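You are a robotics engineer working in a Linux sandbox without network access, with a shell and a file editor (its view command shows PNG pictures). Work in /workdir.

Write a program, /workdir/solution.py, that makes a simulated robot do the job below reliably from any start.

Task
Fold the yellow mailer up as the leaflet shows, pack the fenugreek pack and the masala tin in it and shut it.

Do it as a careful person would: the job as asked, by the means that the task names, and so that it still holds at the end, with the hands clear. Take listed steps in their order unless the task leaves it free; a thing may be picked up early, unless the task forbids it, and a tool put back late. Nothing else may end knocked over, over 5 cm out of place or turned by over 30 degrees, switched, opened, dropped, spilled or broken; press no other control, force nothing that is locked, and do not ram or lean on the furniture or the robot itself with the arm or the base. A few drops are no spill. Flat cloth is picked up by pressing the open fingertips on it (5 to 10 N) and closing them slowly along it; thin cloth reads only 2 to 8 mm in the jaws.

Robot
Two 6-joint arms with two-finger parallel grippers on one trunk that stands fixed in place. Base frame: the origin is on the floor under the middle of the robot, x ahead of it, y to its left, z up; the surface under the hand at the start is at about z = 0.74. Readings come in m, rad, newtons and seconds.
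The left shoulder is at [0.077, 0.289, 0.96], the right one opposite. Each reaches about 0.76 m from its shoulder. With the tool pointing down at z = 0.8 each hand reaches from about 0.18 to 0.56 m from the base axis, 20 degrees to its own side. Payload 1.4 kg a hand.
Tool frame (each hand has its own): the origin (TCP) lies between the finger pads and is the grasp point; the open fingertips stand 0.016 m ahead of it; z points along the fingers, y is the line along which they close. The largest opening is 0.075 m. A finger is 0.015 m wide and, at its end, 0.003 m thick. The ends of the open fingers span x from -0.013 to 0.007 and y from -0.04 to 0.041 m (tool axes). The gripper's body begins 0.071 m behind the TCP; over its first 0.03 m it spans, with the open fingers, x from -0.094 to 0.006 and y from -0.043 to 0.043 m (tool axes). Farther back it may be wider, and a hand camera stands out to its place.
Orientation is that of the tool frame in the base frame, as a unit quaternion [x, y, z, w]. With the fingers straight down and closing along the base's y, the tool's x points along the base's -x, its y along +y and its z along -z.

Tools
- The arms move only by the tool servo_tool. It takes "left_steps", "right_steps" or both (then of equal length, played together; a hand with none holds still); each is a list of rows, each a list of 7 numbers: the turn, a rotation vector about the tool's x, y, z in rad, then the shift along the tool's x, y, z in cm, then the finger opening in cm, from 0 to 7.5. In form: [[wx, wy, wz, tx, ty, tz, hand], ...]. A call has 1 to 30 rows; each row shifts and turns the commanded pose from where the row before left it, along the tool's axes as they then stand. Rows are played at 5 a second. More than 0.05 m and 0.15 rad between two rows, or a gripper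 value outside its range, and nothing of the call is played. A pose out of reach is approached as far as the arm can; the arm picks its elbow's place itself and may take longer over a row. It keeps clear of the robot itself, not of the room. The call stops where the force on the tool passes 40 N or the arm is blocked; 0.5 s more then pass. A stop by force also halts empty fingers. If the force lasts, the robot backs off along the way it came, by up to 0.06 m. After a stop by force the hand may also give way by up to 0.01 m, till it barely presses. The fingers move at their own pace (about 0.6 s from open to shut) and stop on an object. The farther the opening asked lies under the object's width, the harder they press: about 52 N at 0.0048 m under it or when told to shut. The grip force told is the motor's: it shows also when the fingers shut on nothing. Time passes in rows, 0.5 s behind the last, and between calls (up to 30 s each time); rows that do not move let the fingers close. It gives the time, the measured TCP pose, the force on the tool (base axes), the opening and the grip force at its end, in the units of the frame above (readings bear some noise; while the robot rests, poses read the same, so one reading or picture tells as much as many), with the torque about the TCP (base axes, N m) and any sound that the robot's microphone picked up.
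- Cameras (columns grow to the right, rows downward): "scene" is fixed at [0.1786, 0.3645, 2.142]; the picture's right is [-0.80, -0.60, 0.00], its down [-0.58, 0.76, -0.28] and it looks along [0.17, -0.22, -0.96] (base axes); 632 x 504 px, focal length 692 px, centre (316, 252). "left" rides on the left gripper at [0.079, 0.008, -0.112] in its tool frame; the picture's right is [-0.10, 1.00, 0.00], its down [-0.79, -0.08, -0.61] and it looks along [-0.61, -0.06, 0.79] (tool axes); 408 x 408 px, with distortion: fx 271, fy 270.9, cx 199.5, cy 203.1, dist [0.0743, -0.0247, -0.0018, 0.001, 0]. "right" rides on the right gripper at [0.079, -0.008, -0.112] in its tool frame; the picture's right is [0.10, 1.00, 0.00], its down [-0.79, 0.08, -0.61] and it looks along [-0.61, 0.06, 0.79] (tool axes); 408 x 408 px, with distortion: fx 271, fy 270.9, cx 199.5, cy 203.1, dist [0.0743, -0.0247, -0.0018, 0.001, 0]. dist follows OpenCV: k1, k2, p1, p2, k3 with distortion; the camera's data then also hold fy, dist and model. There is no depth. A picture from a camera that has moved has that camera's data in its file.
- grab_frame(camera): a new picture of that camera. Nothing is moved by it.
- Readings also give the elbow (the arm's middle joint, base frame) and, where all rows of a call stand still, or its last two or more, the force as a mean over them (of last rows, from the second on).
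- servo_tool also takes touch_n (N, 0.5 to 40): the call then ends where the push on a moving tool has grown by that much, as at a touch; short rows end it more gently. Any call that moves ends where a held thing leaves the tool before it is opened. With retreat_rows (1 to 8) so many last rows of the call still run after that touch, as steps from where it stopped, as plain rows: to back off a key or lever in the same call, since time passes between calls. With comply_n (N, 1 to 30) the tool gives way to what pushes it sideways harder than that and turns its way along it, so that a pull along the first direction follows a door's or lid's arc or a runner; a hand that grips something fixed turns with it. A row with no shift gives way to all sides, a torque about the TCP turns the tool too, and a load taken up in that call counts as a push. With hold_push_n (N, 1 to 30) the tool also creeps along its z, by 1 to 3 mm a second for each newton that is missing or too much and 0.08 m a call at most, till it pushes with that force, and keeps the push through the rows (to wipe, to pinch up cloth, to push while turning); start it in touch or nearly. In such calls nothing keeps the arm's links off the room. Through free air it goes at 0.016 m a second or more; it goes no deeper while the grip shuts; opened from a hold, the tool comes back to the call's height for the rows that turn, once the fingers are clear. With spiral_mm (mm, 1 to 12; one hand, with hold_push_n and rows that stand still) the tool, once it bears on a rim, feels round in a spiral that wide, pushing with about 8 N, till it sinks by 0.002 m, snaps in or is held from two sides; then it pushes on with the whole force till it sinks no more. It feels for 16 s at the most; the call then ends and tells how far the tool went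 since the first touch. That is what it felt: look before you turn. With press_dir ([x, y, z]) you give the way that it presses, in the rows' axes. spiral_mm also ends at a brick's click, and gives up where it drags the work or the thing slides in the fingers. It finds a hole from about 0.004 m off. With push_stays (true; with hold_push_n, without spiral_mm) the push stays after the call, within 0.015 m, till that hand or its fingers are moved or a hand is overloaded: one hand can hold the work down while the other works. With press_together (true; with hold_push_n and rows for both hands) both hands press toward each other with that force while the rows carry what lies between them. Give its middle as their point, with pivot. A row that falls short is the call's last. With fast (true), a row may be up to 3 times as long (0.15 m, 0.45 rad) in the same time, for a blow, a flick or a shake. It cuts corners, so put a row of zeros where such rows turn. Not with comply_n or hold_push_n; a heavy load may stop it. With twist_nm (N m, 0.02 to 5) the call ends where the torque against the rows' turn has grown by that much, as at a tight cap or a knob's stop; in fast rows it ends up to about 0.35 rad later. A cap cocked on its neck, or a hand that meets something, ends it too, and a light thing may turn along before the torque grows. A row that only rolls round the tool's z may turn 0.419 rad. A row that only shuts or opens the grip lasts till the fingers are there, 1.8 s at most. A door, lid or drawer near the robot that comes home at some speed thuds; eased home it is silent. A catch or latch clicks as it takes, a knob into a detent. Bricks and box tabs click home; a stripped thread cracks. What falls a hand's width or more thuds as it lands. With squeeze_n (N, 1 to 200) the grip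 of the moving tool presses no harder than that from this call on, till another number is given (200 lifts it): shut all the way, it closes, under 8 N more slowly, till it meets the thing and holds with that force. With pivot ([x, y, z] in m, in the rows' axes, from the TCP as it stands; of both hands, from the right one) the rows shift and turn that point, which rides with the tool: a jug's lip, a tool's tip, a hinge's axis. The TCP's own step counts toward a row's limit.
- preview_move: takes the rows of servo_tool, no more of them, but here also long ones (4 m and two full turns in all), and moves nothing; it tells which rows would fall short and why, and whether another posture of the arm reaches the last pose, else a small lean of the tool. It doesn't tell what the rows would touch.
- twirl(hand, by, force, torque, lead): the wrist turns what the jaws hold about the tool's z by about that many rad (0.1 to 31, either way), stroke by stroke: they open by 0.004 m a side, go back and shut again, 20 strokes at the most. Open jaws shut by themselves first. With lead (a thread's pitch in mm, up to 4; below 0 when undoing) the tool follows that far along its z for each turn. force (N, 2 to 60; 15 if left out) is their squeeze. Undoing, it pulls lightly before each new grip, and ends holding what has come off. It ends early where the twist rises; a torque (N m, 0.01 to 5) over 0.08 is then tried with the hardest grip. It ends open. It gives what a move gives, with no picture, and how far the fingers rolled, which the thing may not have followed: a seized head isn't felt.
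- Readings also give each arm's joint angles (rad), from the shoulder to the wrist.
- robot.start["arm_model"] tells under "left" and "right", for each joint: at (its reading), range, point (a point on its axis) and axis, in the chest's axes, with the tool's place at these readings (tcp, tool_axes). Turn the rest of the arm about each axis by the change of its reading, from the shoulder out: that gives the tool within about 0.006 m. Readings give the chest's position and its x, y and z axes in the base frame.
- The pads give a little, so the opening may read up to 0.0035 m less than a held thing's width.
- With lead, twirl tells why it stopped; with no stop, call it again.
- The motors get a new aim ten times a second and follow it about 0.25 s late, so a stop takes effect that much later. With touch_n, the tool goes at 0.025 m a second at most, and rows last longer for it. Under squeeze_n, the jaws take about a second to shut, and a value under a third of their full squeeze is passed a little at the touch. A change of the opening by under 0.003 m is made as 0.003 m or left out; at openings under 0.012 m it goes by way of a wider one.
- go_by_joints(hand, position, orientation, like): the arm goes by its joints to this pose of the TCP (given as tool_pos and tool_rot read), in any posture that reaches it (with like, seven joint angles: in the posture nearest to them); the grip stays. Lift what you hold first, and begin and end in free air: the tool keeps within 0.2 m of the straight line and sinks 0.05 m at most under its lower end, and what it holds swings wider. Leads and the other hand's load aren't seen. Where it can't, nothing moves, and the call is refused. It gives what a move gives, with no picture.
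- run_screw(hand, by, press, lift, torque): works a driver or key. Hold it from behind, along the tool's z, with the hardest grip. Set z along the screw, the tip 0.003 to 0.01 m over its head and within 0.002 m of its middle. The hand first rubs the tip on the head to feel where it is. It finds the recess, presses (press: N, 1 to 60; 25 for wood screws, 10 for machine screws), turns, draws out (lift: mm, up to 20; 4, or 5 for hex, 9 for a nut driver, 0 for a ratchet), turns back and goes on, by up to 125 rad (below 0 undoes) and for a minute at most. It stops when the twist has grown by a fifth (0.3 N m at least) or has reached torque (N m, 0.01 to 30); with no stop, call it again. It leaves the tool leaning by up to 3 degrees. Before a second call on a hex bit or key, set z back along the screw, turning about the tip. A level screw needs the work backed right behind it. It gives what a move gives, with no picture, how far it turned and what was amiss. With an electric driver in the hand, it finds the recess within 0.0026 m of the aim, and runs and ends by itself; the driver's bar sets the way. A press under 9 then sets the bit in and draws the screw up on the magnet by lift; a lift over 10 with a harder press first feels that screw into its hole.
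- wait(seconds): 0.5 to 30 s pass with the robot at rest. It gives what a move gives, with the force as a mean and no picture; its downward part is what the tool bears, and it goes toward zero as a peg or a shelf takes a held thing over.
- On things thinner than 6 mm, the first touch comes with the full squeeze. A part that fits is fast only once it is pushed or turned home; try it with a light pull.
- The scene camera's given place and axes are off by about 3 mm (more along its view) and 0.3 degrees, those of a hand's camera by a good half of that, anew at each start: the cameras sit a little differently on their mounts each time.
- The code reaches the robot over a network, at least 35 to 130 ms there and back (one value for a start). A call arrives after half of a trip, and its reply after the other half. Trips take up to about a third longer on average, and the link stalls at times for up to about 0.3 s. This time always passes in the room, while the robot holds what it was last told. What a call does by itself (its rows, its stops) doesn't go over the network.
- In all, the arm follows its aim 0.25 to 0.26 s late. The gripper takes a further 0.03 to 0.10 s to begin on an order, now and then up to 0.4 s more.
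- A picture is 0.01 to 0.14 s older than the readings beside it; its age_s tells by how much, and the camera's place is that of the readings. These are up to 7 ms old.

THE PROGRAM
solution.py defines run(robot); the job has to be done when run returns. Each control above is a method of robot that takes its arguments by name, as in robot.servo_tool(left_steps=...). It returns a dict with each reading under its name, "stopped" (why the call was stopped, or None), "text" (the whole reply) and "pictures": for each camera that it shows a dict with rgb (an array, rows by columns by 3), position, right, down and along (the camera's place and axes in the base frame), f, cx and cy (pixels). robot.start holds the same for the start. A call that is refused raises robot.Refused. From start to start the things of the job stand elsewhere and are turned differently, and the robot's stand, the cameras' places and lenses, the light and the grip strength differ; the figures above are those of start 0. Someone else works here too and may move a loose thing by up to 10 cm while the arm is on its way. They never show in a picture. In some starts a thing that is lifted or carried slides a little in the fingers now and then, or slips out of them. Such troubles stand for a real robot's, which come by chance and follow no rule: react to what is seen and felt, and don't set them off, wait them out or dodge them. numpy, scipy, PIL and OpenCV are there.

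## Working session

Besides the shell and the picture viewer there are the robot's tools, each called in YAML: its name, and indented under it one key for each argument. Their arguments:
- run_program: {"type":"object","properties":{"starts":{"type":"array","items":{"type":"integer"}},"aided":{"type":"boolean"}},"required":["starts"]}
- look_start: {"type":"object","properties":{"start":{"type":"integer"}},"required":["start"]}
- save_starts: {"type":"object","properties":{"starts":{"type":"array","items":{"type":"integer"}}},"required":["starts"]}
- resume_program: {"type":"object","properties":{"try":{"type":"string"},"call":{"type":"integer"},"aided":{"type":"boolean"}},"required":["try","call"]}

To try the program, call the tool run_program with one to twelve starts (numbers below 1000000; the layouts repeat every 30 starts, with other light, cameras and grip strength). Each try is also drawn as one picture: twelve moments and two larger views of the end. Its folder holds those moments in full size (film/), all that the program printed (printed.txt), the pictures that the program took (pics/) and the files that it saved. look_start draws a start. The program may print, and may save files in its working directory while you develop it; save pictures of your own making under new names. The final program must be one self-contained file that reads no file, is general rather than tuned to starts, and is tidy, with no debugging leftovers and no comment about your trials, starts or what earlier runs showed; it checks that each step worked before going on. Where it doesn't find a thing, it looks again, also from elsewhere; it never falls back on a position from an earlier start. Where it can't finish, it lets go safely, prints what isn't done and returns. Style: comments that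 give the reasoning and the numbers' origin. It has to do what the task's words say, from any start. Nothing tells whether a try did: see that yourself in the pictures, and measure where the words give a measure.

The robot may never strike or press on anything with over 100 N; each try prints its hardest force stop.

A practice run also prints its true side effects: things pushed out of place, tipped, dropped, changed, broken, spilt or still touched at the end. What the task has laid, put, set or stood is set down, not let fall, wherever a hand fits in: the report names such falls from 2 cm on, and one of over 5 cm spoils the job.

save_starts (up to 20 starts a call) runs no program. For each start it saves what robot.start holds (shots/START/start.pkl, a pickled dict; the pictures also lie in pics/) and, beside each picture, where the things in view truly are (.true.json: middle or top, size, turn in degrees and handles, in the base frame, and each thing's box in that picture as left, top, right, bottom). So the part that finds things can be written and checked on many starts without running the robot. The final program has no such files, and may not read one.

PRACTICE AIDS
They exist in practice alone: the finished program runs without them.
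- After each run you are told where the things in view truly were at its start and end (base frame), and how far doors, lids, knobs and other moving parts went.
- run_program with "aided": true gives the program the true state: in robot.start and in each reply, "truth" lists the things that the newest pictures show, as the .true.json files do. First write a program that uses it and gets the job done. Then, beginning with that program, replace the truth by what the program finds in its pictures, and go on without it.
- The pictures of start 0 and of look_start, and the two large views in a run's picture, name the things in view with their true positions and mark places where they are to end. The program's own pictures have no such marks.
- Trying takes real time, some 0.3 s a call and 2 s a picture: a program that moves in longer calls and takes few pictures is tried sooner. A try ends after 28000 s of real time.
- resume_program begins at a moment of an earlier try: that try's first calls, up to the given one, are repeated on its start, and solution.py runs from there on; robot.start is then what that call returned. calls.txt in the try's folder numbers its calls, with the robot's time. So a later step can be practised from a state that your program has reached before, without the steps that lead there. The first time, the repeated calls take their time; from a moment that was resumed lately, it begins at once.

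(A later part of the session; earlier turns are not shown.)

```bash
cd /workdir; cat src/e_job.py
```

```text
# ---------------------------------------------------------------- the job
FRONT, BACK = 'front wall', 'back wall'
WINGS = ('left wing', 'right wing')
SIDEWAYS = [(s * a, b) for s in (-1, 1) for a in (35, 45, 55, 65, 75) for b in (-20, -10, 0, 10, 20, 30)]
FLOOR_SPOTS = [(u, v, 0) for u in (-80, -40, 0, 40, 80) for v in (-30, 0, 25)]
WALL_SPOTS = [(u, v, 0) for u in (-158, 158) for v in (-25, 0, 20)]
PLACES = np.array([(x, y, yaw) for x in (*range(270, 320, 10), *range(320, 490, 20)) for y in range(-80, 410, 40) for yaw in range(-135, -50, 10)], float)
LID_SPOTS = [(side + ' wing', (s * 138, 200), (s * 130, 200)) for side, s in SIGN.items()] + [('flap', (u, 265)) for u in (-78, 78)]
HOME = np.array([400, 190, -113])


PERCHES = lattice((100, -520, 960), (460, 680, 1140), 60)


def aimed(eyes, target, roll):
    """Tool poses that put the camera at these places and the target into the free upper half of its picture."""
    along = unit(target - eyes)
    level = unit(np.cross(Z, along))
    axes = np.stack([np.cross(level, along), level, along], -1) @ spin(Z, np.radians(roll)) @ spin(Y, np.radians(17))
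    return frame(axes, eyes) @ shift((-79, 0, 112))


class Job(Sight):
    def perch(self, hand, boxes, far=400, watch=None, shun=None):
        """Send a hand to wait beside the box, with its camera on it, out of the scene camera's way and clear of the
        postures that the other arm is to take."""
        points = np.vstack([moved(box, cloud(self.angles)[::20]) for box in boxes])
        target, watch = moved(boxes[-1], (0, 45, 20)), points if watch is None else watch
        poses = np.vstack([aimed(PERCHES, target, roll) for roll in (-40, 0, 40, 140, 180, 220)])
        q, margin = hand.roughly(poses)
        good = (margin > 0.15) & (trunk_gap(poses) > 25)
        poses, q = poses[good], q[good]
        hull, links = moved(poses, HULL), bones(forward(hand.side, q)[1])
        near = cKDTree(points).query(hull[:, ::3])[0].min(-1)
        arm = np.concatenate([links[:, 3:], moved(poses, BLOCKS.mean(1)), poses[:, None, :3, 3]], 1) - self.eye
        aside = np.sqrt(np.maximum((arm ** 2).sum(-1)[..., None] - (arm @ unit(watch - self.eye).T) ** 2, 0)).min(1)
        sight = moved(poses, (79, 0, -112)) - target
        cost = 12 * (aside < 65).mean(1) + abs(np.linalg.norm(sight, axis=1) - far) / 80 + abs(unit(sight)[:, 2] - 0.62) * 4 \
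            + np.maximum(150 - near, 0) / 25 + joint_distance(q, hand.goal) / 600 \
            + np.maximum((poses[:, 1, 3] - target[1]) * SIGN[hand.side] + 100, 0) / 10 \
            + 99 * ((self.ground.above(hull).min(-1) < 30) | (hull[..., 2].min(-1) < TABLE + 60) | (links[..., 1].min(-1) < -560))
        best = np.argsort(cost)[:300]
        others = [self.hands[other(hand.side)].q, *([] if shun is None else shun)]
        gap = np.min([arms_gap(hand.side, q[best], one) for one in others], 0)
        best = best[(cost[best] + np.maximum(70 - gap, 0) / 5).argmin()]
        if joint_distance(q[best], hand.goal) > 30:
            self.travel(hand, poses[best], 75)

    def review(self):
        """Both hands aside, the one that lies on top first, and a look with all three cameras."""
        for hand in sorted(self.hands.values(), key=lambda hand: -hand.pose()[2, 3]):
            self.perch(hand, [self.box])
        self.survey()

    def get_bearings(self):
        """Find the blank and what stands around it, with both arms far out of the picture."""
        self.eye = camera_pose(self.robot.start['pictures']['scene'])[:3, 3]
        for wide in (False, True):
            if wide:
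                for hand in sorted(self.hands.values(), key=lambda hand: -abs(hand.pose()[1, 3])):
                    self.perch(hand, [self.box], 560, flat(lattice((230, -420), (700, 520), 60)) + TABLE * Z)
            view = self.view('scene')
            self.box = lying(*find_blank(view)[1])
            self.ground = Ground(view, self.box, [find_item(view, name)[1] for name in ITEMS])
        self.review()

    def plan(self, work, hold=None, drags=2):
        """Choose hand and ways.  Where the box lies badly for all of them, it is first drawn to a better place."""
        for attempt in range(drags + 1):
            best = choose(self.hands, self.box, self.ground, work, hold)
            if attempt == drags or (best and best[0] > work.merit.max() + (hold.merit.max() - 1.3 if hold else 0) + 0.5):
                break
            haul = self.better_place(work, hold, best[0] + 0.45 if best else -9)
            if haul is None:
                break
            self.drag(*haul)
        if best is None:
            raise Trouble('no way to get at it')
        note('plan %.2f %s room %.0f' % (best[0], best[1], work.room[best[2]]), hold and self.tell(hold.poses[best[3], 0]), self.tell(work.poses[best[2], 1]))
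        _, side, i, j = best
        idle, q = self.hands[other(side)], self.hands[side].roughly(self.box @ work.poses[i])[0]
        if not hold and arms_gap(side, q, idle.q).min() < 50:
            self.perch(idle, [self.box], shun=q)
        return self.hands[side], i, j

    def better_place(self, work, hold, least):
        """(goal, hand, poses) of a haul to where the ways score better, or towards there; or None."""
        standing, start = self.angle(FRONT) >= 36, place_of(self.box)
        held = {**self.angles, FRONT: max(self.angle(FRONT), 80)}
        ways = pinch_ways(FRONT, [self.angles, held], held) if standing else \
            hold_ways([self.angles] * 2, [(0, 0, 0), (-50, 0, 0.2), (50, 0, 0.2)])
        here = {side: ways.ranked(hand, self.box, self.ground, 0.08, 999) for side, hand in self.hands.items()}
        # A fingertip pressed on the floor cannot turn the blank.
        places = PLACES if standing else np.unique(PLACES * (1, 1, 0) + start * Z, axis=0)
        places = places[self.ground.bears(lying(*places.T), self.angles)]
        toll = sum(np.linalg.norm((places - to) * (1, 1, 3), axis=1) for to in (start, HOME)) / 500
        hope = [max(work.hope(hand, lying(*place), self.ground) for hand in self.hands.values()) for place in places] - toll
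        best, worth = None, -9
        for i in np.argsort(-hope)[:20]:
            found = choose(self.hands, lying(*places[i]), self.ground, work, hold, 0.13)
            for share in (1, 0.7, 0.4) if found and found[0] > least else ():
                goal, value = start + (places[i] - start) * share, found[0] - toll[i] - 3 * (1 - share)
                if value > worth and abs(goal - start).max() > 8 and (carrier := self.carrier(ways, here, goal)):
                    best, worth = (goal, *carrier), value
        return best

    def carrier(self, ways, here, goal):
        """The best (hand, poses) that can draw the box from where it lies to a goal, or None."""
        found, heading = [], unit(moved(inverse(self.box), lying(*goal)[:3, 3]))
        for side, hand in self.hands.items() if self.ground.bears(lying(*goal), self.angles) else ():
            there = {i: (score, q) for score, i, q in ways.ranked(hand, lying(*goal), self.ground, 0.08, 999)}
            # A pressed finger that points the way it goes digs in.
            found += [(score + there[i][0] - ways.press / 4 * max(ways.poses[i, 0, :3, 2] @ heading, 0), side, i)
                      for score, i, q in here[side] if i in there and abs(q - there[i][1]).max() < 2]
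        return found and (self.hands[max(found)[1]], ways.poses[max(found)[2]])

    def drag(self, goal, hand, poses):
        """Draw the box over the table: by a wall that stands up, else by a fingertip pressed on its floor."""
        note('drag', place_of(self.box), goal)
        ends, pinned = np.array([self.box, lying(*goal)]), len(poses) == 1
        self.perch(self.hands[other(hand.side)], ends, shun=hand.roughly(ends @ poses[-1])[0])
        self.brace(hand, poses, 12 if pinned else 0)
        steps = [inverse(self.box) @ lying(*p) for p in np.linspace(place_of(self.box), goal, 4)]
        force = 7 * unit(steps[-1][:3, 3]) - 12 * Z if pinned else NO_FORCE
        self.move(hand, [(step @ poses[-1], 0, force) for step in steps], step=16, swing=0.06)
        self.box = lying(*goal)
        self.unbrace(hand)
        self.review()

    def pinch(self, hand, near, held, force=NO_FORCE):
        self.move(hand, [near], step=15, hold=1)
        self.move(hand, [(near, 16), (held, 0, force)], step=5, hold=4, squeeze_n=40)
        if hand.width < 1:
            raise Trouble('the jaws shut on nothing')

    def let_go(self, hand, pose):
        self.move(hand, [(pose, 40)] * 4 + [pose @ shift(-45 * Z)], hold=0)

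    def brace(self, hand, poses, press=None):
        """Take hold of the box: one pose pins it to the table, several grip its front wall."""
        self.holds[hand.side] = poses
        if len(poses) == 1:
            self.travel(hand, self.box @ shift(25 * Z) @ poses[0], 0)
            self.move(hand, [shift(8 * Z) @ poses[0], poses[0]], hold=1)
            self.move(hand, [(poses[0], None, -part * (press or 16) * Z) for part in (0.3, 0.6, 1)])
        else:
            self.travel(hand, self.box @ poses[0], 44)
            self.look(hand)
            self.pinch(hand, poses[1], poses[2], -(10 if press is None else press) * Z)

    def unbrace(self, hand):
        poses, pose = self.holds.pop(hand.side), self.at(hand)
        if len(poses) == 1:
            self.move(hand, [(pose, None, -8 * Z), pose, shift(20 * Z) @ pose], hold=0)
        else:
            self.let_go(hand, poses[2])

    def engage(self, hand, bite, tilt, press):
        """Press the open fingertips down and shut the jaws slowly.  Tells whether they hold the card by two edges."""
        down = bite.pose(tilt)
        self.move(hand, [down, (down, None, -3 * Z)], hold=1)
        self.move(hand, [(down, None, -press * part * Z) for part in (0.5, 1)], hold=1)
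        widths = np.arange(bite.span - 8, max(hand.width - 2, bite.span), 3)[::-1]
        self.move(hand, [(down, width, -press * Z) for width in widths], hold=2, squeeze_n=28)
        return hand.width > bite.span - 3.5

    def bite(self, name, places, touching):
        tilts = {tilt: bite_ways(name, self.angles, places, touching, tilt) for tilt in (62, 52, 42)}
        self.plan(tilts[42])
        most = next((tilt for tilt in (62, 52) if (choose(self.hands, self.box, self.ground, tilts[tilt]) or [-9])[0] > 0.9), 42)
        hand, i, _ = self.plan(tilts[most], drags=0)
        bite = tilts[most].details[i]
        self.travel(hand, self.box @ bite.pose(bite.first, 28), 75)
        for more, press in ((-0.5, 18), (1.5, 22), (-2, 18), (0.5, 24)):
            self.look(hand)
            self.move(hand, [(bite.pose(bite.first + more, 9), 75)], step=20)
            self.settle(hand)
            try:
                held = self.engage(hand, bite, bite.first + more, press)
            except Trouble as trouble:
                note(trouble)
                held = self.engage(hand, bite, bite.first + more, 13)
            note(' engaged', more, '%.1f of %.1f' % (hand.width, bite.span))
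            if held:
                with suppress(Slip):
                    self.move(hand, [(bite.pose(tilt), None, -15 * Z) for tilt in np.linspace(bite.first, most, 7)[1:]], swing=0.045, hold=0, squeeze_n=28)
                note(' levered', most, '%.1f' % hand.width)
                if hand.width > bite.span - 5:
                    break
            # The inner finger may stick in the cut: the outer one, now on top of the card, levers it out.
            self.move(hand, [(bite.pose(0), bite.span - 10, -6 * Z), (bite.pose(-9, 4), None, -10 * Z), bite.pose(-9, 8), (bite.pose(0, 28), 75)], hold=0)
        else:
            raise Trouble('the jaws got no hold')
        self.wait(5)
        back = bite.pose(most - 24)
        self.move(hand, [(back, None, -6 * Z)], swing=0.07, hold=0, squeeze_n=28)
        self.move(hand, [back, (back, hand.width + 4)], hold=2)
        self.move(hand, [back @ shift(-14 * Z), (bite.pose(most - 30, 45), 75)], hold=0)
        self.review()

    def fold(self, name, changes, entry, also, holds, dwell, back, press=0):
        """Pinch a panel and carry it through these changes of the creases, then part of the way back."""
        path = [dict(self.angles)] + [{**self.angles, **change} for change in changes]
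        entry = {**self.angles, **entry}
        work = pinch_ways(name, path, entry, also)
        hold = holds and holds(path)
        hand, i, j = self.plan(work, hold)
        helper = self.hands[other(hand.side)]
        if hold:
            self.brace(helper, hold.poses[j])
        self.travel(hand, self.box @ work.poses[i, 0], 44)
        self.look(hand)
        self.pinch(hand, *work.poses[i, 1:3], -press * Z)
        parts = np.linspace(0, 1, 13)
        arc = [folded(between([entry] + path[1:], part))[INDEX[name]] @ work.details[i] for part in parts]
        self.move(hand, [(pose, 0, -press * Z) for pose in arc[1:]], step=14)
        self.wait(dwell)
        arc = [pose for pose, part in zip(arc, parts) if part >= back][::-1]
        self.move(hand, [(pose, 0, -press / 2 * Z) for pose in arc])
        self.let_go(hand, arc[-1])
        if hold:
            self.unbrace(helper)
        self.review()

    def shove(self, hand, work, i, path, dwell, spring):
        """Push the card along a path, let the crease set, and follow it back as far as it springs."""
        self.travel(hand, self.box @ work.poses[i, 0], 0)
        self.look(hand)
        self.move(hand, [work.poses[i, 1]], step=15, hold=0)
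        span = max(abs(goal - path[0].get(name, 0)) for name, goal in path[-1].items())
        parts = np.linspace(0, 1, int(span / 8) + 2)
        arc = [pushing(path, *work.details[i], part) for part in parts]
        self.move(hand, arc, step=14)
        self.wait(dwell)
        back = [pose for pose, part in zip(arc, parts) if (1 - part) * span < spring + 15][::-1]
        self.move(hand, back + [back[-1] @ shift(-45 * Z)], hold=0)

    def push(self, changes, spots, holds, dwell, touching=(), spring=65, sways=((0, 0),), leans=LEANS):
        path = [dict(self.angles)] + [{**self.angles, **change} for change in changes]
        work, hold = push_ways(path, spots, touching, sways, leans), holds(path)
        hand, i, j = self.plan(work, hold)
        holder = self.hands[other(hand.side)]
        self.brace(holder, hold.poses[j])
        self.shove(hand, work, i, path, dwell, spring)
        self.unbrace(holder)
        self.review()

    def ear(self, side, wall):
        s, name, up = SIGN[side], f'{side} {wall.split()[0]} ear', self.angles[wall]
        start = self.angles.get(name, 0)
        changes = [{name: start + (142 - start) * part, wall: up + give} for part, give in ((.25, 4), (.5, 1), (.75, -4), (1, -8))]
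        if wall == FRONT:
            spots, sways = [(name, (s * 143, -84), (s * 138, -84))], [(0, 0), (-25 * s, 0)]
        else:
            spots, sways = [(name, (s * 147, 98), (s * 143, 98))], [(-30 * s, -25), (-50 * s, -20)]
        self.push(changes, spots, pins(FLOOR_SPOTS + [(-s * 125, v, 0.5) for v in (-20, 10)]), 8, (), 60, sways)

    def beside(self, hand, ways):
        """The best way for a hand while the other one stays where it is."""
        for _, i, q in ways.ranked(hand, self.box, self.ground, 0.08):
            if arms_gap(hand.side, q, self.hands[other(hand.side)].q).min() > 15:
                return i
        raise Trouble('no way past the other arm')

    def raise_side(self, side):
        """The box is lifted by its front wall, so that a fingertip gets under the flat side wall and can push it up."""
        work = roll_ways(Roll.RAISE, side, {**self.angles, FRONT: 87})
        hold = grip_ways([self.angles] + [stage[0] for stage in work.stages[2:]])
        hand, i, j = self.plan(work, hold)
        holder, roll, grip = self.hands[other(hand.side)], work.details[i], hold.poses[j, 2]
        self.brace(holder, hold.poses[j])
        self.angles[FRONT] = 87
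        self.travel(hand, self.box @ work.poses[i, 0], 0)
        self.look(hand)
        if roll.flat:
            self.move(holder, [shift(34 * Z) @ grip], step=8, hold=0)
            self.move(hand, [work.poses[i, 0] @ shift(35 * Z)], step=15, hold=1)
            self.settle(hand)
            self.move(hand, [work.poses[i, 1]], step=10)
            self.move(holder, [grip, (grip, None, -10 * Z)], step=6, hold=0)
        self.move(hand, [roll.at(step)[:2] for step in np.linspace(0, 3, 13)], step=14)
        self.wait(4)
        back = [roll.at(step)[0] for step in np.linspace(3, 1, 5)]
        self.move(hand, back + [back[-1] @ shift(-45 * Z)], hold=0)
        self.unbrace(holder)
        self.review()

    def nudge(self, hand, change, *choices):
        """A light push on the lid while the other hand holds the box; choices: lists of spots, the better first."""
        path = [dict(self.angles), {**self.angles, **change}]
        for spots in choices:
            with suppress(Trouble):
                ways = push_ways(path, spots, (BACK, 'lid'), leans=SIDEWAYS + LEANS[::2])
                i = self.beside(hand, ways)
                break
        else:
            raise Trouble('no way to nudge the lid')
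        note('nudge', ways.details[i][0], self.tell(ways.poses[i, 1]))
        self.shove(hand, ways, i, path, 2, 20)

    def locked(self, side):
        return self.angle(side + ' wall top', side + ' inner wall') > 165

    def roll(self, side):
        wing, second = side + ' wing', self.locked(other(side))
        lid = {BACK: 88, 'lid': 4, wing: 2} if second else {BACK: 88, 'lid': max(self.angle('lid'), 9), wing: self.angle(wing) + 4}
        work = roll_ways(Roll.OVER, side, {**self.angles, FRONT: 87, **lid})
        hold = grip_ways([self.angles] + [stage[0] for stage in work.stages[2:]])
        hand, i, j = self.plan(work, hold)
        holder, roll = self.hands[other(hand.side)], work.details[i]
        self.brace(holder, hold.poses[j])
        self.angles[FRONT] = 87
        if second:
            self.nudge(hand, {'lid': -8, wing: -18}, [(wing, (SIGN[side] * 134, v)) for v in (195, 210)])
            self.angles.update({'lid': 2, wing: 0})
        elif self.angle(BACK) < 80:
            self.nudge(hand, {BACK: 94}, LID_SPOTS[2:], LID_SPOTS)
            self.angles[BACK] = 84
        self.travel(hand, self.box @ work.poses[i, 0], 0)
        self.look(hand)
        self.move(hand, [roll.at(step)[:2] for step in np.arange(0, 2.1, 0.2)], step=12, hold=0, squeeze_n=200)
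        clicks = self.clicks
        self.insist(hand, roll, 2, 8, 20, squeeze_n=35)
        with suppress(Slip):
            self.move(hand, [roll.at(step)[:2] for step in (8.25, 8.5, 8.75)] + [(roll.at(9)[0], 0)], hold=8, squeeze_n=28)
        end = roll.at(10)[0]
        for squeeze, press in ((20, 0), (8, 12), (12, 20)):
            if self.clicks == clicks:
                with suppress(Slip):
                    self.move(hand, [(end, 0, -press * Z)], hold=5, swing=0.04, squeeze_n=squeeze)
        self.move(hand, [(end, hand.width + 20)] * 4 + [end @ shift(-75 * Z)], hold=0, squeeze_n=200)
        if self.robot.ang.get(side+' outer wall')>85:
            top = upright(roll.heading, 0, roll.ahead, (SIGN[side] * 97.5, -10, 66))
            self.move(hand, [(shift(15 * Z) @ top, 0)] * 3)
            self.settle(hand)
            for press in (0, 8, 14, 20, 26):
                self.move(hand, [(top, 0, -press * Z)], step=8)
            self.move(hand, [top, shift(20 * Z) @ top], hold=0)
        self.unbrace(holder)
        self.review()

    def picks(self, hand, item, size):
        """For each grip, the tool pose with the least roll that takes the item where it lies, or None."""
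        found, card = [], moved(self.box, cloud(self.angles))
        for lean, flip in GRIPS:
            poses = np.array([item @ side_grip(size, lean, roll, flip) for roll in (0, 5, -5, 10, -10)])
            stops = np.stack([poses, shift(60 * Z) @ poses], 1)
            good = (hand.roughly(stops)[1].min(1) > 0.12) & (trunk_gap(stops).min(1) > 15) \
                & (self.ground.above(moved(poses, CORNERS)).min(1) > 0) & (body_gap(moved(inverse(poses), card)).min(1) > 12)
            found.append(poses[good.argmax()] if good.any() else None)
        return found

    def pack(self, name, rest):
        size = ITEMS[name][0]
        work, item = place_ways(self.angles, size, rest), self.find(name)
        work.barred = {side: np.array([pose is None for pose in self.picks(hand, item, size)])[work.details]
                       for side, hand in self.hands.items()}
        hand, i, _ = self.plan(work)
        for _ in range(4):
            pose = self.picks(hand, item, size)[work.details[i]]
            if pose is None:
                raise Trouble(f'the {name} is out of reach')
            self.travel(hand, shift(60 * Z) @ pose, 75)
            item, before = self.find(name, hand, item), item
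            if np.linalg.norm(item[:3, 3] - before[:3, 3]) < 25:
                break
        pose = inverse(self.box) @ item @ inverse(before) @ pose
        self.move(hand, [shift(25 * Z) @ pose], step=20)
        self.settle(hand)
        self.move(hand, [pose], step=10)
        self.move(hand, [(pose, size[1] - 10)], hold=6, squeeze_n=9)
        note(' holds %.1f' % hand.width)
        hand.load = moved(inverse(side_grip(size, GRIPS[work.details[i]][0], 0, GRIPS[work.details[i]][1])),
                          lattice((-size[0] / 2, -size[1] / 2, 0), (size[0] / 2, size[1] / 2, size[2]), 20))
        try:
            self.move(hand, [shift(60 * Z) @ pose], step=15, squeeze_n=9)
            if abs(hand.width - size[1]) > 6:
                raise Trouble(f'the {name} is not in the jaws')
            self.travel(hand, self.box @ work.poses[i, 0], size[1] - 10, 0.6, 9)
            self.look(hand)
            self.move(hand, [work.poses[i, 0]], squeeze_n=9)
            self.settle(hand)
            down = work.poses[i, 2]
            self.move(hand, [shift(8 * Z) @ down], step=12, hold=1, squeeze_n=9)
            self.move(hand, [down, (down, None, -3 * Z)], step=4, squeeze_n=9)
        finally:
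            hand.load = hand.load[:0]
        self.move(hand, [(down, size[1] + 8)] * 3 + [work.poses[i, 0]], hold=0, squeeze_n=200)
        self.review()

    def angle(self, *names):
        return sum(self.angles.get(name, 0) for name in names)

    def work_off(self, *steps):
        """Steps are (what, due, act, tries).  The first that is due is done, till the pictures show none due.  One that
        has just failed waits for the others, which may get the box into a better place."""
        tried, failed = dict.fromkeys([step[0] for step in steps], 0), set()
        while due := [step for step in steps if step[1]()]:
            left = [step for step in due if tried[step[0]] < step[3]]
            if not left:
                raise Trouble(due[0][0])
            what, _, act, _ = min(left, key=lambda step: step[0] in failed)
            note('--', what, tried[what])
            tried[what] += 1
            try:
                self.attempt(what, act, tried[what] - 1)
                failed.clear()
            except Trouble as trouble:
                note('TROUBLE', trouble)
                failed.add(what)
                self.back_off()

    def attempt(self, what, act, count):
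        act(count)

    def back_off(self):
        """Both hands let go and draw back along their fingers."""
        for hand in sorted(self.hands.values(), key=lambda hand: hand.side in self.holds):
            if np.linalg.norm(self.at(hand)[:2, 3]) < 290:
                pose, opening = self.at(hand), 0 if hand.width < 1 else min(75, hand.width + 20)
                with suppress(Trouble):
                    self.move(hand, [pose] * 2 + [(pose, opening)] * 3 + [pose @ shift(-45 * Z)], hold=0, squeeze_n=200)
        self.holds.clear()
        self.review()

    def lift_lid(self, to, bend, holds, dwell):
        """The lid's own crease gives elastically under the push, by bend in the end."""
        self.push([{BACK: (self.angle(BACK) + to) / 2, 'lid': 0.7 * bend}, {BACK: to, 'lid': bend}], LID_SPOTS, pins(holds), dwell,
                  (BACK, 'lid'), 0.45 * to, [(0, 0), (0, -20), (0, -40)], SIDEWAYS)

    def raise_walls(self):
        angle = self.angle
        self.work_off(
            ('back wall not lifted', lambda: angle(BACK) < 15,
             lambda _: self.bite(BACK, (-118, 118), (BACK, 'lid', 'left back ear', 'right back ear', *WINGS)), 8),
            ('lid not lifted', lambda: 15 <= angle(BACK) < 38, lambda _: self.lift_lid(102, 8, FLOOR_SPOTS, 1), 3))
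        self.work_off(
            ('front wall not lifted', lambda: angle(FRONT) < 36, lambda _: self.bite(
                FRONT, (-118, 118) if angle(FRONT) < 14 else (-60, -35, 35, 60), (FRONT, 'left front ear', 'right front ear')), 10),
            ('front wall not up', lambda: 36 <= angle(FRONT) < 76, lambda attempt: self.fold(
                FRONT, [{FRONT: 140 + 2 * attempt}], {FRONT: max(80, angle(FRONT))}, (), None, 15, 0.1, 8), 3))
        self.work_off(('back wall not up', lambda: angle(BACK) < 79, lambda attempt: self.lift_lid(140 + 3 * attempt, 16, WALL_SPOTS, 30), 3))

    def fold_ears(self):
        def fold_in(side, wall):
            name = f'{side} {wall.split()[0]} ear'
            return f'{name} not in', lambda: self.angle(name) < 70, lambda _: self.ear(side, wall), 4

        self.work_off(*(fold_in(side, wall) for side in SIDES for wall in (FRONT, BACK)))

    def lock_sides(self):
        def lift(side):
            return f'{side} wall not lifted', lambda: self.angle(side + ' outer wall') < 25, lambda _: self.raise_side(side), 3

        def lock(side):
            return f'{side} wall not locked', lambda: not self.locked(side), lambda _: self.roll(side), 2

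        self.work_off(lift(RIGHT), lift(LEFT))
        self.work_off(lock(RIGHT), lock(LEFT))

    def fill(self):
        self.work_off((PACK + ' not packed', lambda: not self.packed(PACK), lambda _: self.pack(PACK, HALF), 3))
        self.work_off((TIN + ' not packed', lambda: not self.packed(TIN), lambda _: self.pack(TIN, HALF + 18), 3))

    def wing(self, side, to):
        s, name, lid = SIGN[side], side + ' wing', self.angle('lid')
        start = self.angle(name)
        changes = [{name: start + (to - start) * part, 'lid': lid + give} for part, give in ((.25, 8), (.5, 3), (.75, -4), (1, -9))]
        self.push(changes, [(name, (s * 139, 184), (s * 134, 184))], grip_ways, 12, (), 60, [(-30 * s, -25), (-50 * s, -20), (-45 * s, -45)])

    def crimp(self, dwell):
        """The front finger folds the flap down past the rear one, and the jaws squeeze it flat against the lid.  With
        that grip the lid gets its own first bend."""
        lid, flap = self.angle('lid'), self.angle('flap')
        keys = [(lid, angle, -down * cos(angle) - off, spare, down, off) for angle, down, spare, off in (
            (flap, 44, 12, 8), (max(flap, 90), 43, 12, 0), (max(flap, 115), 41, 6, 0), (140, 39, 0, 0), (170, 38, 0, 0))]
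        work = astride_ways(keys + [(52, *keys[-1][1:])], self.angles)
        hand, i, _ = self.plan(work)
        way = work.details[i]
        self.travel(hand, self.box @ work.poses[i, 0], way.at(0)[1])
        self.look(hand)
        self.move(hand, [way.at(0)[:2]], step=15)
        self.settle(hand)
        self.insist(hand, way, 0, 4, 12, squeeze_n=30)
        self.move(hand, [(way.at(4)[0], 0, -4 * Z)], hold=4, squeeze_n=30)
        self.move(hand, [(way.at(step)[0], 0, -6 * Z) for step in np.linspace(4, 5, 9)], squeeze_n=30)
        self.wait(dwell)
        back = way.at(4.4)[0]
        self.move(hand, [(way.at(step)[0], 0, -3 * Z) for step in (4.8, 4.6, 4.4)], hold=0, squeeze_n=30)
        self.move(hand, [(back @ shift((0, 0, -part * 12)) , 20 + part * 50) for part in np.linspace(0, 1, 5)] + [back @ shift(-65 * Z)], hold=0, squeeze_n=200)
        self.review()

    def fold_flaps(self):
        angle = self.angle

        def fold_in(side):
            return f'{side} wing not folded', lambda: angle(side + ' wing') < 80, lambda attempt: self.wing(side, 157 + 3 * attempt), 3

        self.work_off(fold_in(RIGHT), fold_in(LEFT))
        self.work_off(('flap not bent', lambda: angle('flap') < 42, lambda _: self.fold('flap', [{'flap': 96}], {}, (), grip_ways, 8, 0.55), 2))
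        self.work_off(('flap not folded', lambda: angle('flap') < 101, lambda attempt: self.crimp(25 + 20 * attempt), 2))

    def shut(self):
        lid, flap, upright_at = self.angle('lid'), max(self.angle('flap'), 108), 90 - self.angle(BACK)
        keys = [(lid, self.angle('flap'), 22, 8, 28, 8), (max(45, lid), flap, 24, 0, 25, 0), (62, flap, 24, 0, 21, 0),
                (72, 104, 24, 0, 14, 0), (82, 95, 24, 0, 5, 12), (90 + upright_at, 90, 24, 0, -3, 18)]
        work = astride_ways(keys, self.angles)
        hand, i, _ = self.plan(work)
        way, clicks = work.details[i], self.clicks
        self.travel(hand, self.box @ work.poses[i, 0], way.at(0)[1])
        self.look(hand)
        self.move(hand, [way.at(0)[:2]], step=15)
        self.settle(hand)
        for key in np.arange(0, 5, 0.5):
            with suppress(Slip):
                self.move(hand, [(*way.at(key + more)[:2], -min(key + more, 1) * 3 * Z) for more in (0.125, 0.25, 0.375, 0.5)], step=10, hold=0, squeeze_n=10)
        end = way.at(5)[0]
        for press in (8, 14, 20):
            if self.clicks == clicks:
                self.move(hand, [(end, None, -press * Z)], hold=4)
        self.wait(5)
        self.move(hand, [end, shift(15 * Z) @ end], step=4)
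        self.move(hand, [shift(110 * Z) @ end], step=15)
        self.review()
```

```bash
cd /workdir; cat src/a_geometry.py
```

```text
from contextlib import suppress

import cv2
import numpy as np
from scipy.linalg import block_diag
from scipy.optimize import least_squares
from scipy.sparse.csgraph import dijkstra
from scipy.spatial import cKDTree
from scipy.spatial.transform import Rotation

LEFT, RIGHT = 'left', 'right'
SIDES = (LEFT, RIGHT)
SIGN = {LEFT: -1, RIGHT: 1}
X, Y, Z = np.eye(3)
TABLE = 740.0
HALF = 1.5


# ---------------------------------------------------------------- frames
def unit(v):
    v = np.asarray(v, float)
    return v / np.maximum(np.linalg.norm(v, axis=-1, keepdims=True), 1e-12)


def cos(degrees):
    return np.cos(np.radians(degrees))


def sin(degrees):
    return np.sin(np.radians(degrees))


def frame(axes=np.eye(3), origin=(0, 0, 0)):
    axes, origin = np.asarray(axes, float), np.asarray(origin, float)
    pose = np.zeros(np.broadcast_shapes(axes.shape[:-2], origin.shape[:-1]) + (4, 4))
    pose[..., :3, :3], pose[..., :3, 3], pose[..., 3, 3] = axes, origin, 1
    return pose


def shift(by):
    return frame(origin=by)


def spin(axis, radians):
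    """Rotation matrices about one unit axis."""
    k = np.cross(np.eye(3), axis)
    a = np.asarray(radians, float)[..., None, None]
    return np.eye(3) + np.sin(a) * k + (1 - np.cos(a)) * (k @ k)


def turn(axis, degrees, about=(0, 0, 0)):
    return shift(about) @ frame(spin(axis, np.radians(degrees))) @ shift(-np.asarray(about, float))


def from_rotvec(v):
    return spin(unit(v), np.linalg.norm(v))


def to_rotvec(axes):
    return Rotation.from_matrix(axes).as_rotvec()


def moved(pose, points):
    points = np.asarray(points, float)
    if points.ndim == 1:
        return pose[..., :3, :3] @ points + pose[..., :3, 3]
    return points @ np.swapaxes(pose[..., :3, :3], -1, -2) + pose[..., None, :3, 3]


def inverse(pose):
    back = np.swapaxes(pose[..., :3, :3], -1, -2)
    return frame(back, -(back @ pose[..., :3, 3:])[..., 0])


def lying(x, y, yaw):
    """Frame of something that lies on the table, at the middle of the card's thickness."""
    x, y, yaw = np.broadcast_arrays(x, y, yaw)
    return frame(spin(Z, np.radians(yaw)), np.stack([x, y, np.full(x.shape, TABLE + HALF)], -1))


def place_of(pose):
    return np.array([pose[0, 3], pose[1, 3], np.degrees(np.arctan2(pose[1, 0], pose[0, 0]))])


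# ---------------------------------------------------------------- the arms
ROOT = {LEFT: np.array([60., 300, 960]), RIGHT: np.array([60., -300, 960])}
LINKS = np.array([(20, 0, 0), (0, 0, 264), (-60, 0, 245), (0, 0, 74.)])
WRIST = np.array([-44, 0, -166.3])
MOTOR = np.array([-66., 0, 0])
LOW = np.array([-2.58, -1.536, 0.35, -1.536, -1.536, -2.06])
HIGH = np.array([2.58, 2.06, 3.054, 1.536, 1.536, 2.06])
STIFFNESS = np.array([80, 80, 80, 10, 10, 10.])


def joints_of(side, reading):
    q, sign = reading[side + '_joint angles'], 1 if side == RIGHT else -1
    return np.array([sign * q[0], q[1], q[3], q[4], sign * (q[5] - np.pi / 2), sign * q[6]])


def forward(side, q):
    """Tool pose and the five points shoulder, elbow, forearm's end, wrist, wrist motor."""
    heading = spin(Z, q[..., 0])
    points = [ROOT[side] + heading @ LINKS[0]]
    for i in (1, 2, 3):
        axes = heading @ spin(Y, q[..., 1:i + 1].sum(-1))
        points.append(points[-1] + axes @ LINKS[i])
    points.append(points[-1] + axes @ MOTOR)
    axes = axes @ spin(X, q[..., 4]) @ spin(Z, q[..., 5])
    return frame(axes, points[3] - axes @ WRIST), np.stack(points, -2)


def backward(side, pose):
    """Joint angles for tool poses, and how far (rad) they stay inside the joints' ranges."""
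    x, y, z = np.moveaxis(moved(pose, WRIST) - ROOT[side], -1, 0)
    heading = np.arctan2(y, x)
    m = spin(Z, -heading) @ pose[..., :3, :3]
    dip = np.arctan2(m[..., 0, 2], m[..., 2, 2]) % (2 * np.pi)
    out, up = np.hypot(x, y) - LINKS[0, 0] - LINKS[3, 2] * np.sin(dip), z - LINKS[3, 2] * np.cos(dip)
    upper, fore = np.linalg.norm(LINKS[1:3], axis=1)
    bend = np.arccos(np.clip((out ** 2 + up ** 2 - upper ** 2 - fore ** 2) / (2 * upper * fore), -1, 1))
    shoulder = np.arctan2(out, up) - np.arctan2(fore * np.sin(bend), upper + fore * np.cos(bend))
    elbow = bend - np.arctan2(LINKS[2, 0], LINKS[2, 2])
    q = np.stack([heading, shoulder, elbow, dip - shoulder - elbow, -np.arcsin(np.clip(m[..., 1, 2], -1, 1)),
                  np.arctan2(m[..., 1, 0], m[..., 1, 1])], -1)
    return q, np.minimum(q - LOW, HIGH - q).min(-1)


def hinges(side, q):
    """The joints' axes and a point on each."""
    pose, at = forward(side, q)
    heading = spin(Z, q[..., 0])
    bend, swing = heading[..., 1], (heading @ spin(Y, q[..., 1:4].sum(-1)))[..., 0]
    return (np.stack([heading[..., 2], bend, bend, bend, swing, pose[..., :3, 2]], -2),
            np.concatenate([0 * at[..., :1, :] + ROOT[side], at[..., (0, 1, 2, 3, 3), :]], -2))


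def levers(side, q, point):
    """Motion (m per rad) of a point of the tool for each joint."""
    axes, anchors = hinges(side, q)
    return np.cross(axes, moved(forward(side, q)[0], point)[..., None, :] - anchors) / 1000


def softness(side, q):
    """How far (degrees per N) the hand tips over when its fingertips press down."""
    pose, at = forward(side, q)
    arms = (moved(pose, TIP)[..., None, :] - at) @ spin(Z, q[..., 0])
    ahead = (arms[..., :3, 0] / STIFFNESS[1:4]).sum(-1)
    aside = arms[..., 3, 1] * np.cos(q[..., 1:4].sum(-1)) / STIFFNESS[4]
    return np.degrees(np.hypot(ahead, aside) / 1000)


# ---------------------------------------------------------------- the hand's shape
TIP = np.array([2., 0, 16])
FINGER = np.array([(-60, -80, 24), (-43, -46, 17), (-19, -30, 7.5), (4, -13, 3.5), (16, -2, 3.)])
FINGER_BACK = 7.0
LINK = 42
BLOCKS = np.array([[(-94, -45, -101), (8, 45, -60)], [(68, -24, -136), (100, 24, -104)],
                   [(-14, -8, -130), (70, 8, -115)], [(-76, -32, -198), (-12, 32, -100)]], float)
BONES = np.array([np.interp(np.r_[0:1:6j, 1.2:2:6j, 2.33:4:6j], range(5), one) for one in np.eye(5)]).T


def lattice(low, high, step):
    axes = [np.linspace(a, b, int(np.ceil((b - a) / step)) + 1) for a, b in zip(low, high)]
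    return np.stack(np.meshgrid(*axes), -1).reshape(-1, len(axes))


CORNERS = np.vstack([lattice(a, b, 999) for a, b in BLOCKS])
BULK = np.vstack([lattice(a, b, 34) for a, b in BLOCKS])


def finger_points(opening):
    return np.array([(x, s * (opening / 2 + y), z) for s in (1, -1) for z, edge, thick in FINGER
                     for x in (edge, FINGER_BACK) for y in (0, thick)])


HULL = np.vstack([CORNERS, finger_points(50)[1::2]])


def finger_gap(points, opening):
    """Distance of points (tool axes) from the fingers, never overrated."""
    x, y, z = np.moveaxis(points, -1, 0)
    out = abs(y) - opening / 2
    edge, thick = np.interp(z, FINGER[:, 0], FINGER[:, 1]), np.interp(z, FINGER[:, 0], FINGER[:, 2])
    return np.maximum.reduce([z - FINGER[-1, 0], FINGER[0, 0] - z, x - FINGER_BACK, 0.75 * (edge - x),
                              -out, out - thick])


def body_gap(points):
    x, y, z = np.moveaxis(points, -1, 0)
    return np.minimum.reduce([np.maximum(np.maximum(abs(x - c[0]) - h[0], abs(y - c[1]) - h[1]), abs(z - c[2]) - h[2])
                              for c, h in zip(BLOCKS.mean(1), (BLOCKS[:, 1] - BLOCKS[:, 0]) / 2)])


def bones(points):
    """Points along upper arm (6), forearm (6), wrist (3) and wrist motor (3)."""
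    return BONES @ points


GUARDED = np.vstack([CORNERS, finger_points(75).reshape(2, len(FINGER), 4, 3)[:, (0, -1), 1::2].reshape(-1, 3)])


def trunk_gap(pose):
    """Room between the hand and where it may not go: the robot's stand and the arms' feet, which the robot refuses
    to come within 22 mm of, and the room's side walls."""
    x, y, z = np.moveaxis(moved(pose, GUARDED), -1, 0)
    stand = np.linalg.norm(np.maximum([x - 146, abs(y) - 426, z - 851], 0), axis=0)
    foot = np.linalg.norm([x - 60, abs(y) - 300, np.maximum(z - 980, 0)], axis=0) - 51
    return np.minimum.reduce([stand - 22, foot - 22, x - 40, y + 570, 720 - y]).min(-1)


# ---------------------------------------------------------------- the blank
def mirrored(half):
    return half + [(-u, v) for u, v in half[::-1]]


def blank():
    """name: (parent, point on the crease, direction away from the crease, outline)."""
    panels = {'floor': (None, None, None, mirrored([(103.2, -61.5), (103.2, 61.5)])),
              'front wall': ('floor', (0, -61.5), (0, -1), mirrored([(100, -61.5), (100, -124.5)])),
              'back wall': ('floor', (0, 61.5), (0, 1), mirrored([(100, 61.5), (100, 125)])),
              'lid': ('back wall', (0, 125), (0, 1), mirrored([(92, 125), (92, 243)])),
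              'flap': ('lid', (0, 243), (0, 1), mirrored([(87, 243), (87, 280), (81, 294), (67, 300)]))}
    ear = [(100, 66), (153, 66), (157, 70), (157, 106), (133, 119), (100, 122)]
    for side, s in ((LEFT, -1), (RIGHT, 1)):
        for name, parent, outline in (
                ('front ear', 'front wall', [(u, -v) for u, v in ear]),
                ('back ear', 'back wall', ear),
                ('outer wall', 'floor', [(103.2, -61.5), (166.3, -61.5), (166.3, 61.5), (103.2, 61.5)]),
                ('wall top', side + ' outer wall', [(166.3, -58.5), (173, -58.5), (173, 58.5), (166.3, 58.5)]),
                ('inner wall', side + ' wall top', [(173, -58.5), (235, -56), (235, 56), (173, 58.5)]),
                ('wing', 'lid', [(92, 125), (110, 135), (130, 156), (146, 180), (146, 217), (92, 236)])):
            panels[side + ' ' + name] = (parent, (s * outline[0][0], 0), (s, 0), [(s * u, v) for u, v in outline])
    return panels


def anticlockwise(outline):
    p = np.array(outline, float)
    q = np.roll(p, -1, 0)
    return p if (p[:, 0] * q[:, 1] - p[:, 1] * q[:, 0]).sum() > 0 else p[::-1]


PANELS = blank()
NAMES = list(PANELS)
INDEX = {name: i for i, name in enumerate(NAMES)}
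OUTLINE = {name: anticlockwise(panel[3]) for name, panel in PANELS.items()}
OUTWARD = {name: unit(np.roll(p, -1, 0) - p)[:, ::-1] * (1, -1) for name, p in OUTLINE.items()}


def flat(p):
    p = np.asarray(p, float)
    return np.concatenate([p, np.zeros(p.shape[:-1] + (1,))], -1)


def crease(name):
    """A point on a panel's crease, the direction away from it and the axis it folds up about."""
    point, out = flat(PANELS[name][1]), flat(PANELS[name][2])
    return point, out, np.cross(out, Z)


def outside(name, p):
    """How far points of the flat blank lie outside a panel (below 0: inside)."""
    return (p[..., :2] @ OUTWARD[name].T - (OUTWARD[name] * OUTLINE[name]).sum(1)).max(-1)


def folded(angles):
    """Every panel's frame in the floor's."""
    poses = [np.eye(4)]
    for name in NAMES[1:]:
        point, _, axis = crease(name)
        poses.append(poses[INDEX[PANELS[name][0]]] @ turn(axis, angles.get(name, 0), point))
    return np.array(poses)


def rim(outline, step):
    """Points along an outline and its outward normals there."""
    points, normals = [], []
    for a, b in zip(outline, np.roll(outline, -1, 0)):
        count = int(np.ceil(np.linalg.norm(b - a) / step))
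        points += [a + (b - a) * (i + 0.5) / count for i in range(count)]
        normals += [unit(b - a)[::-1] * (1, -1)] * count
    return flat(points), flat(normals)


def dots(name):
    inner = lattice(OUTLINE[name].min(0), OUTLINE[name].max(0), 15)
    return np.vstack([flat(OUTLINE[name]), rim(OUTLINE[name], 8)[0], flat(inner[outside(name, inner) < -5])])


DOTS = np.vstack([dots(name) for name in NAMES])
DOT_PANEL = np.concatenate([np.full(len(dots(name)), i) for i, name in enumerate(NAMES)])


def carried(poses, panels, points):
    return (poses[panels, :3, :3] @ points[..., None])[..., 0] + poses[panels, :3, 3]


def cloud(angles):
    return carried(folded(angles), DOT_PANEL, DOTS)
```

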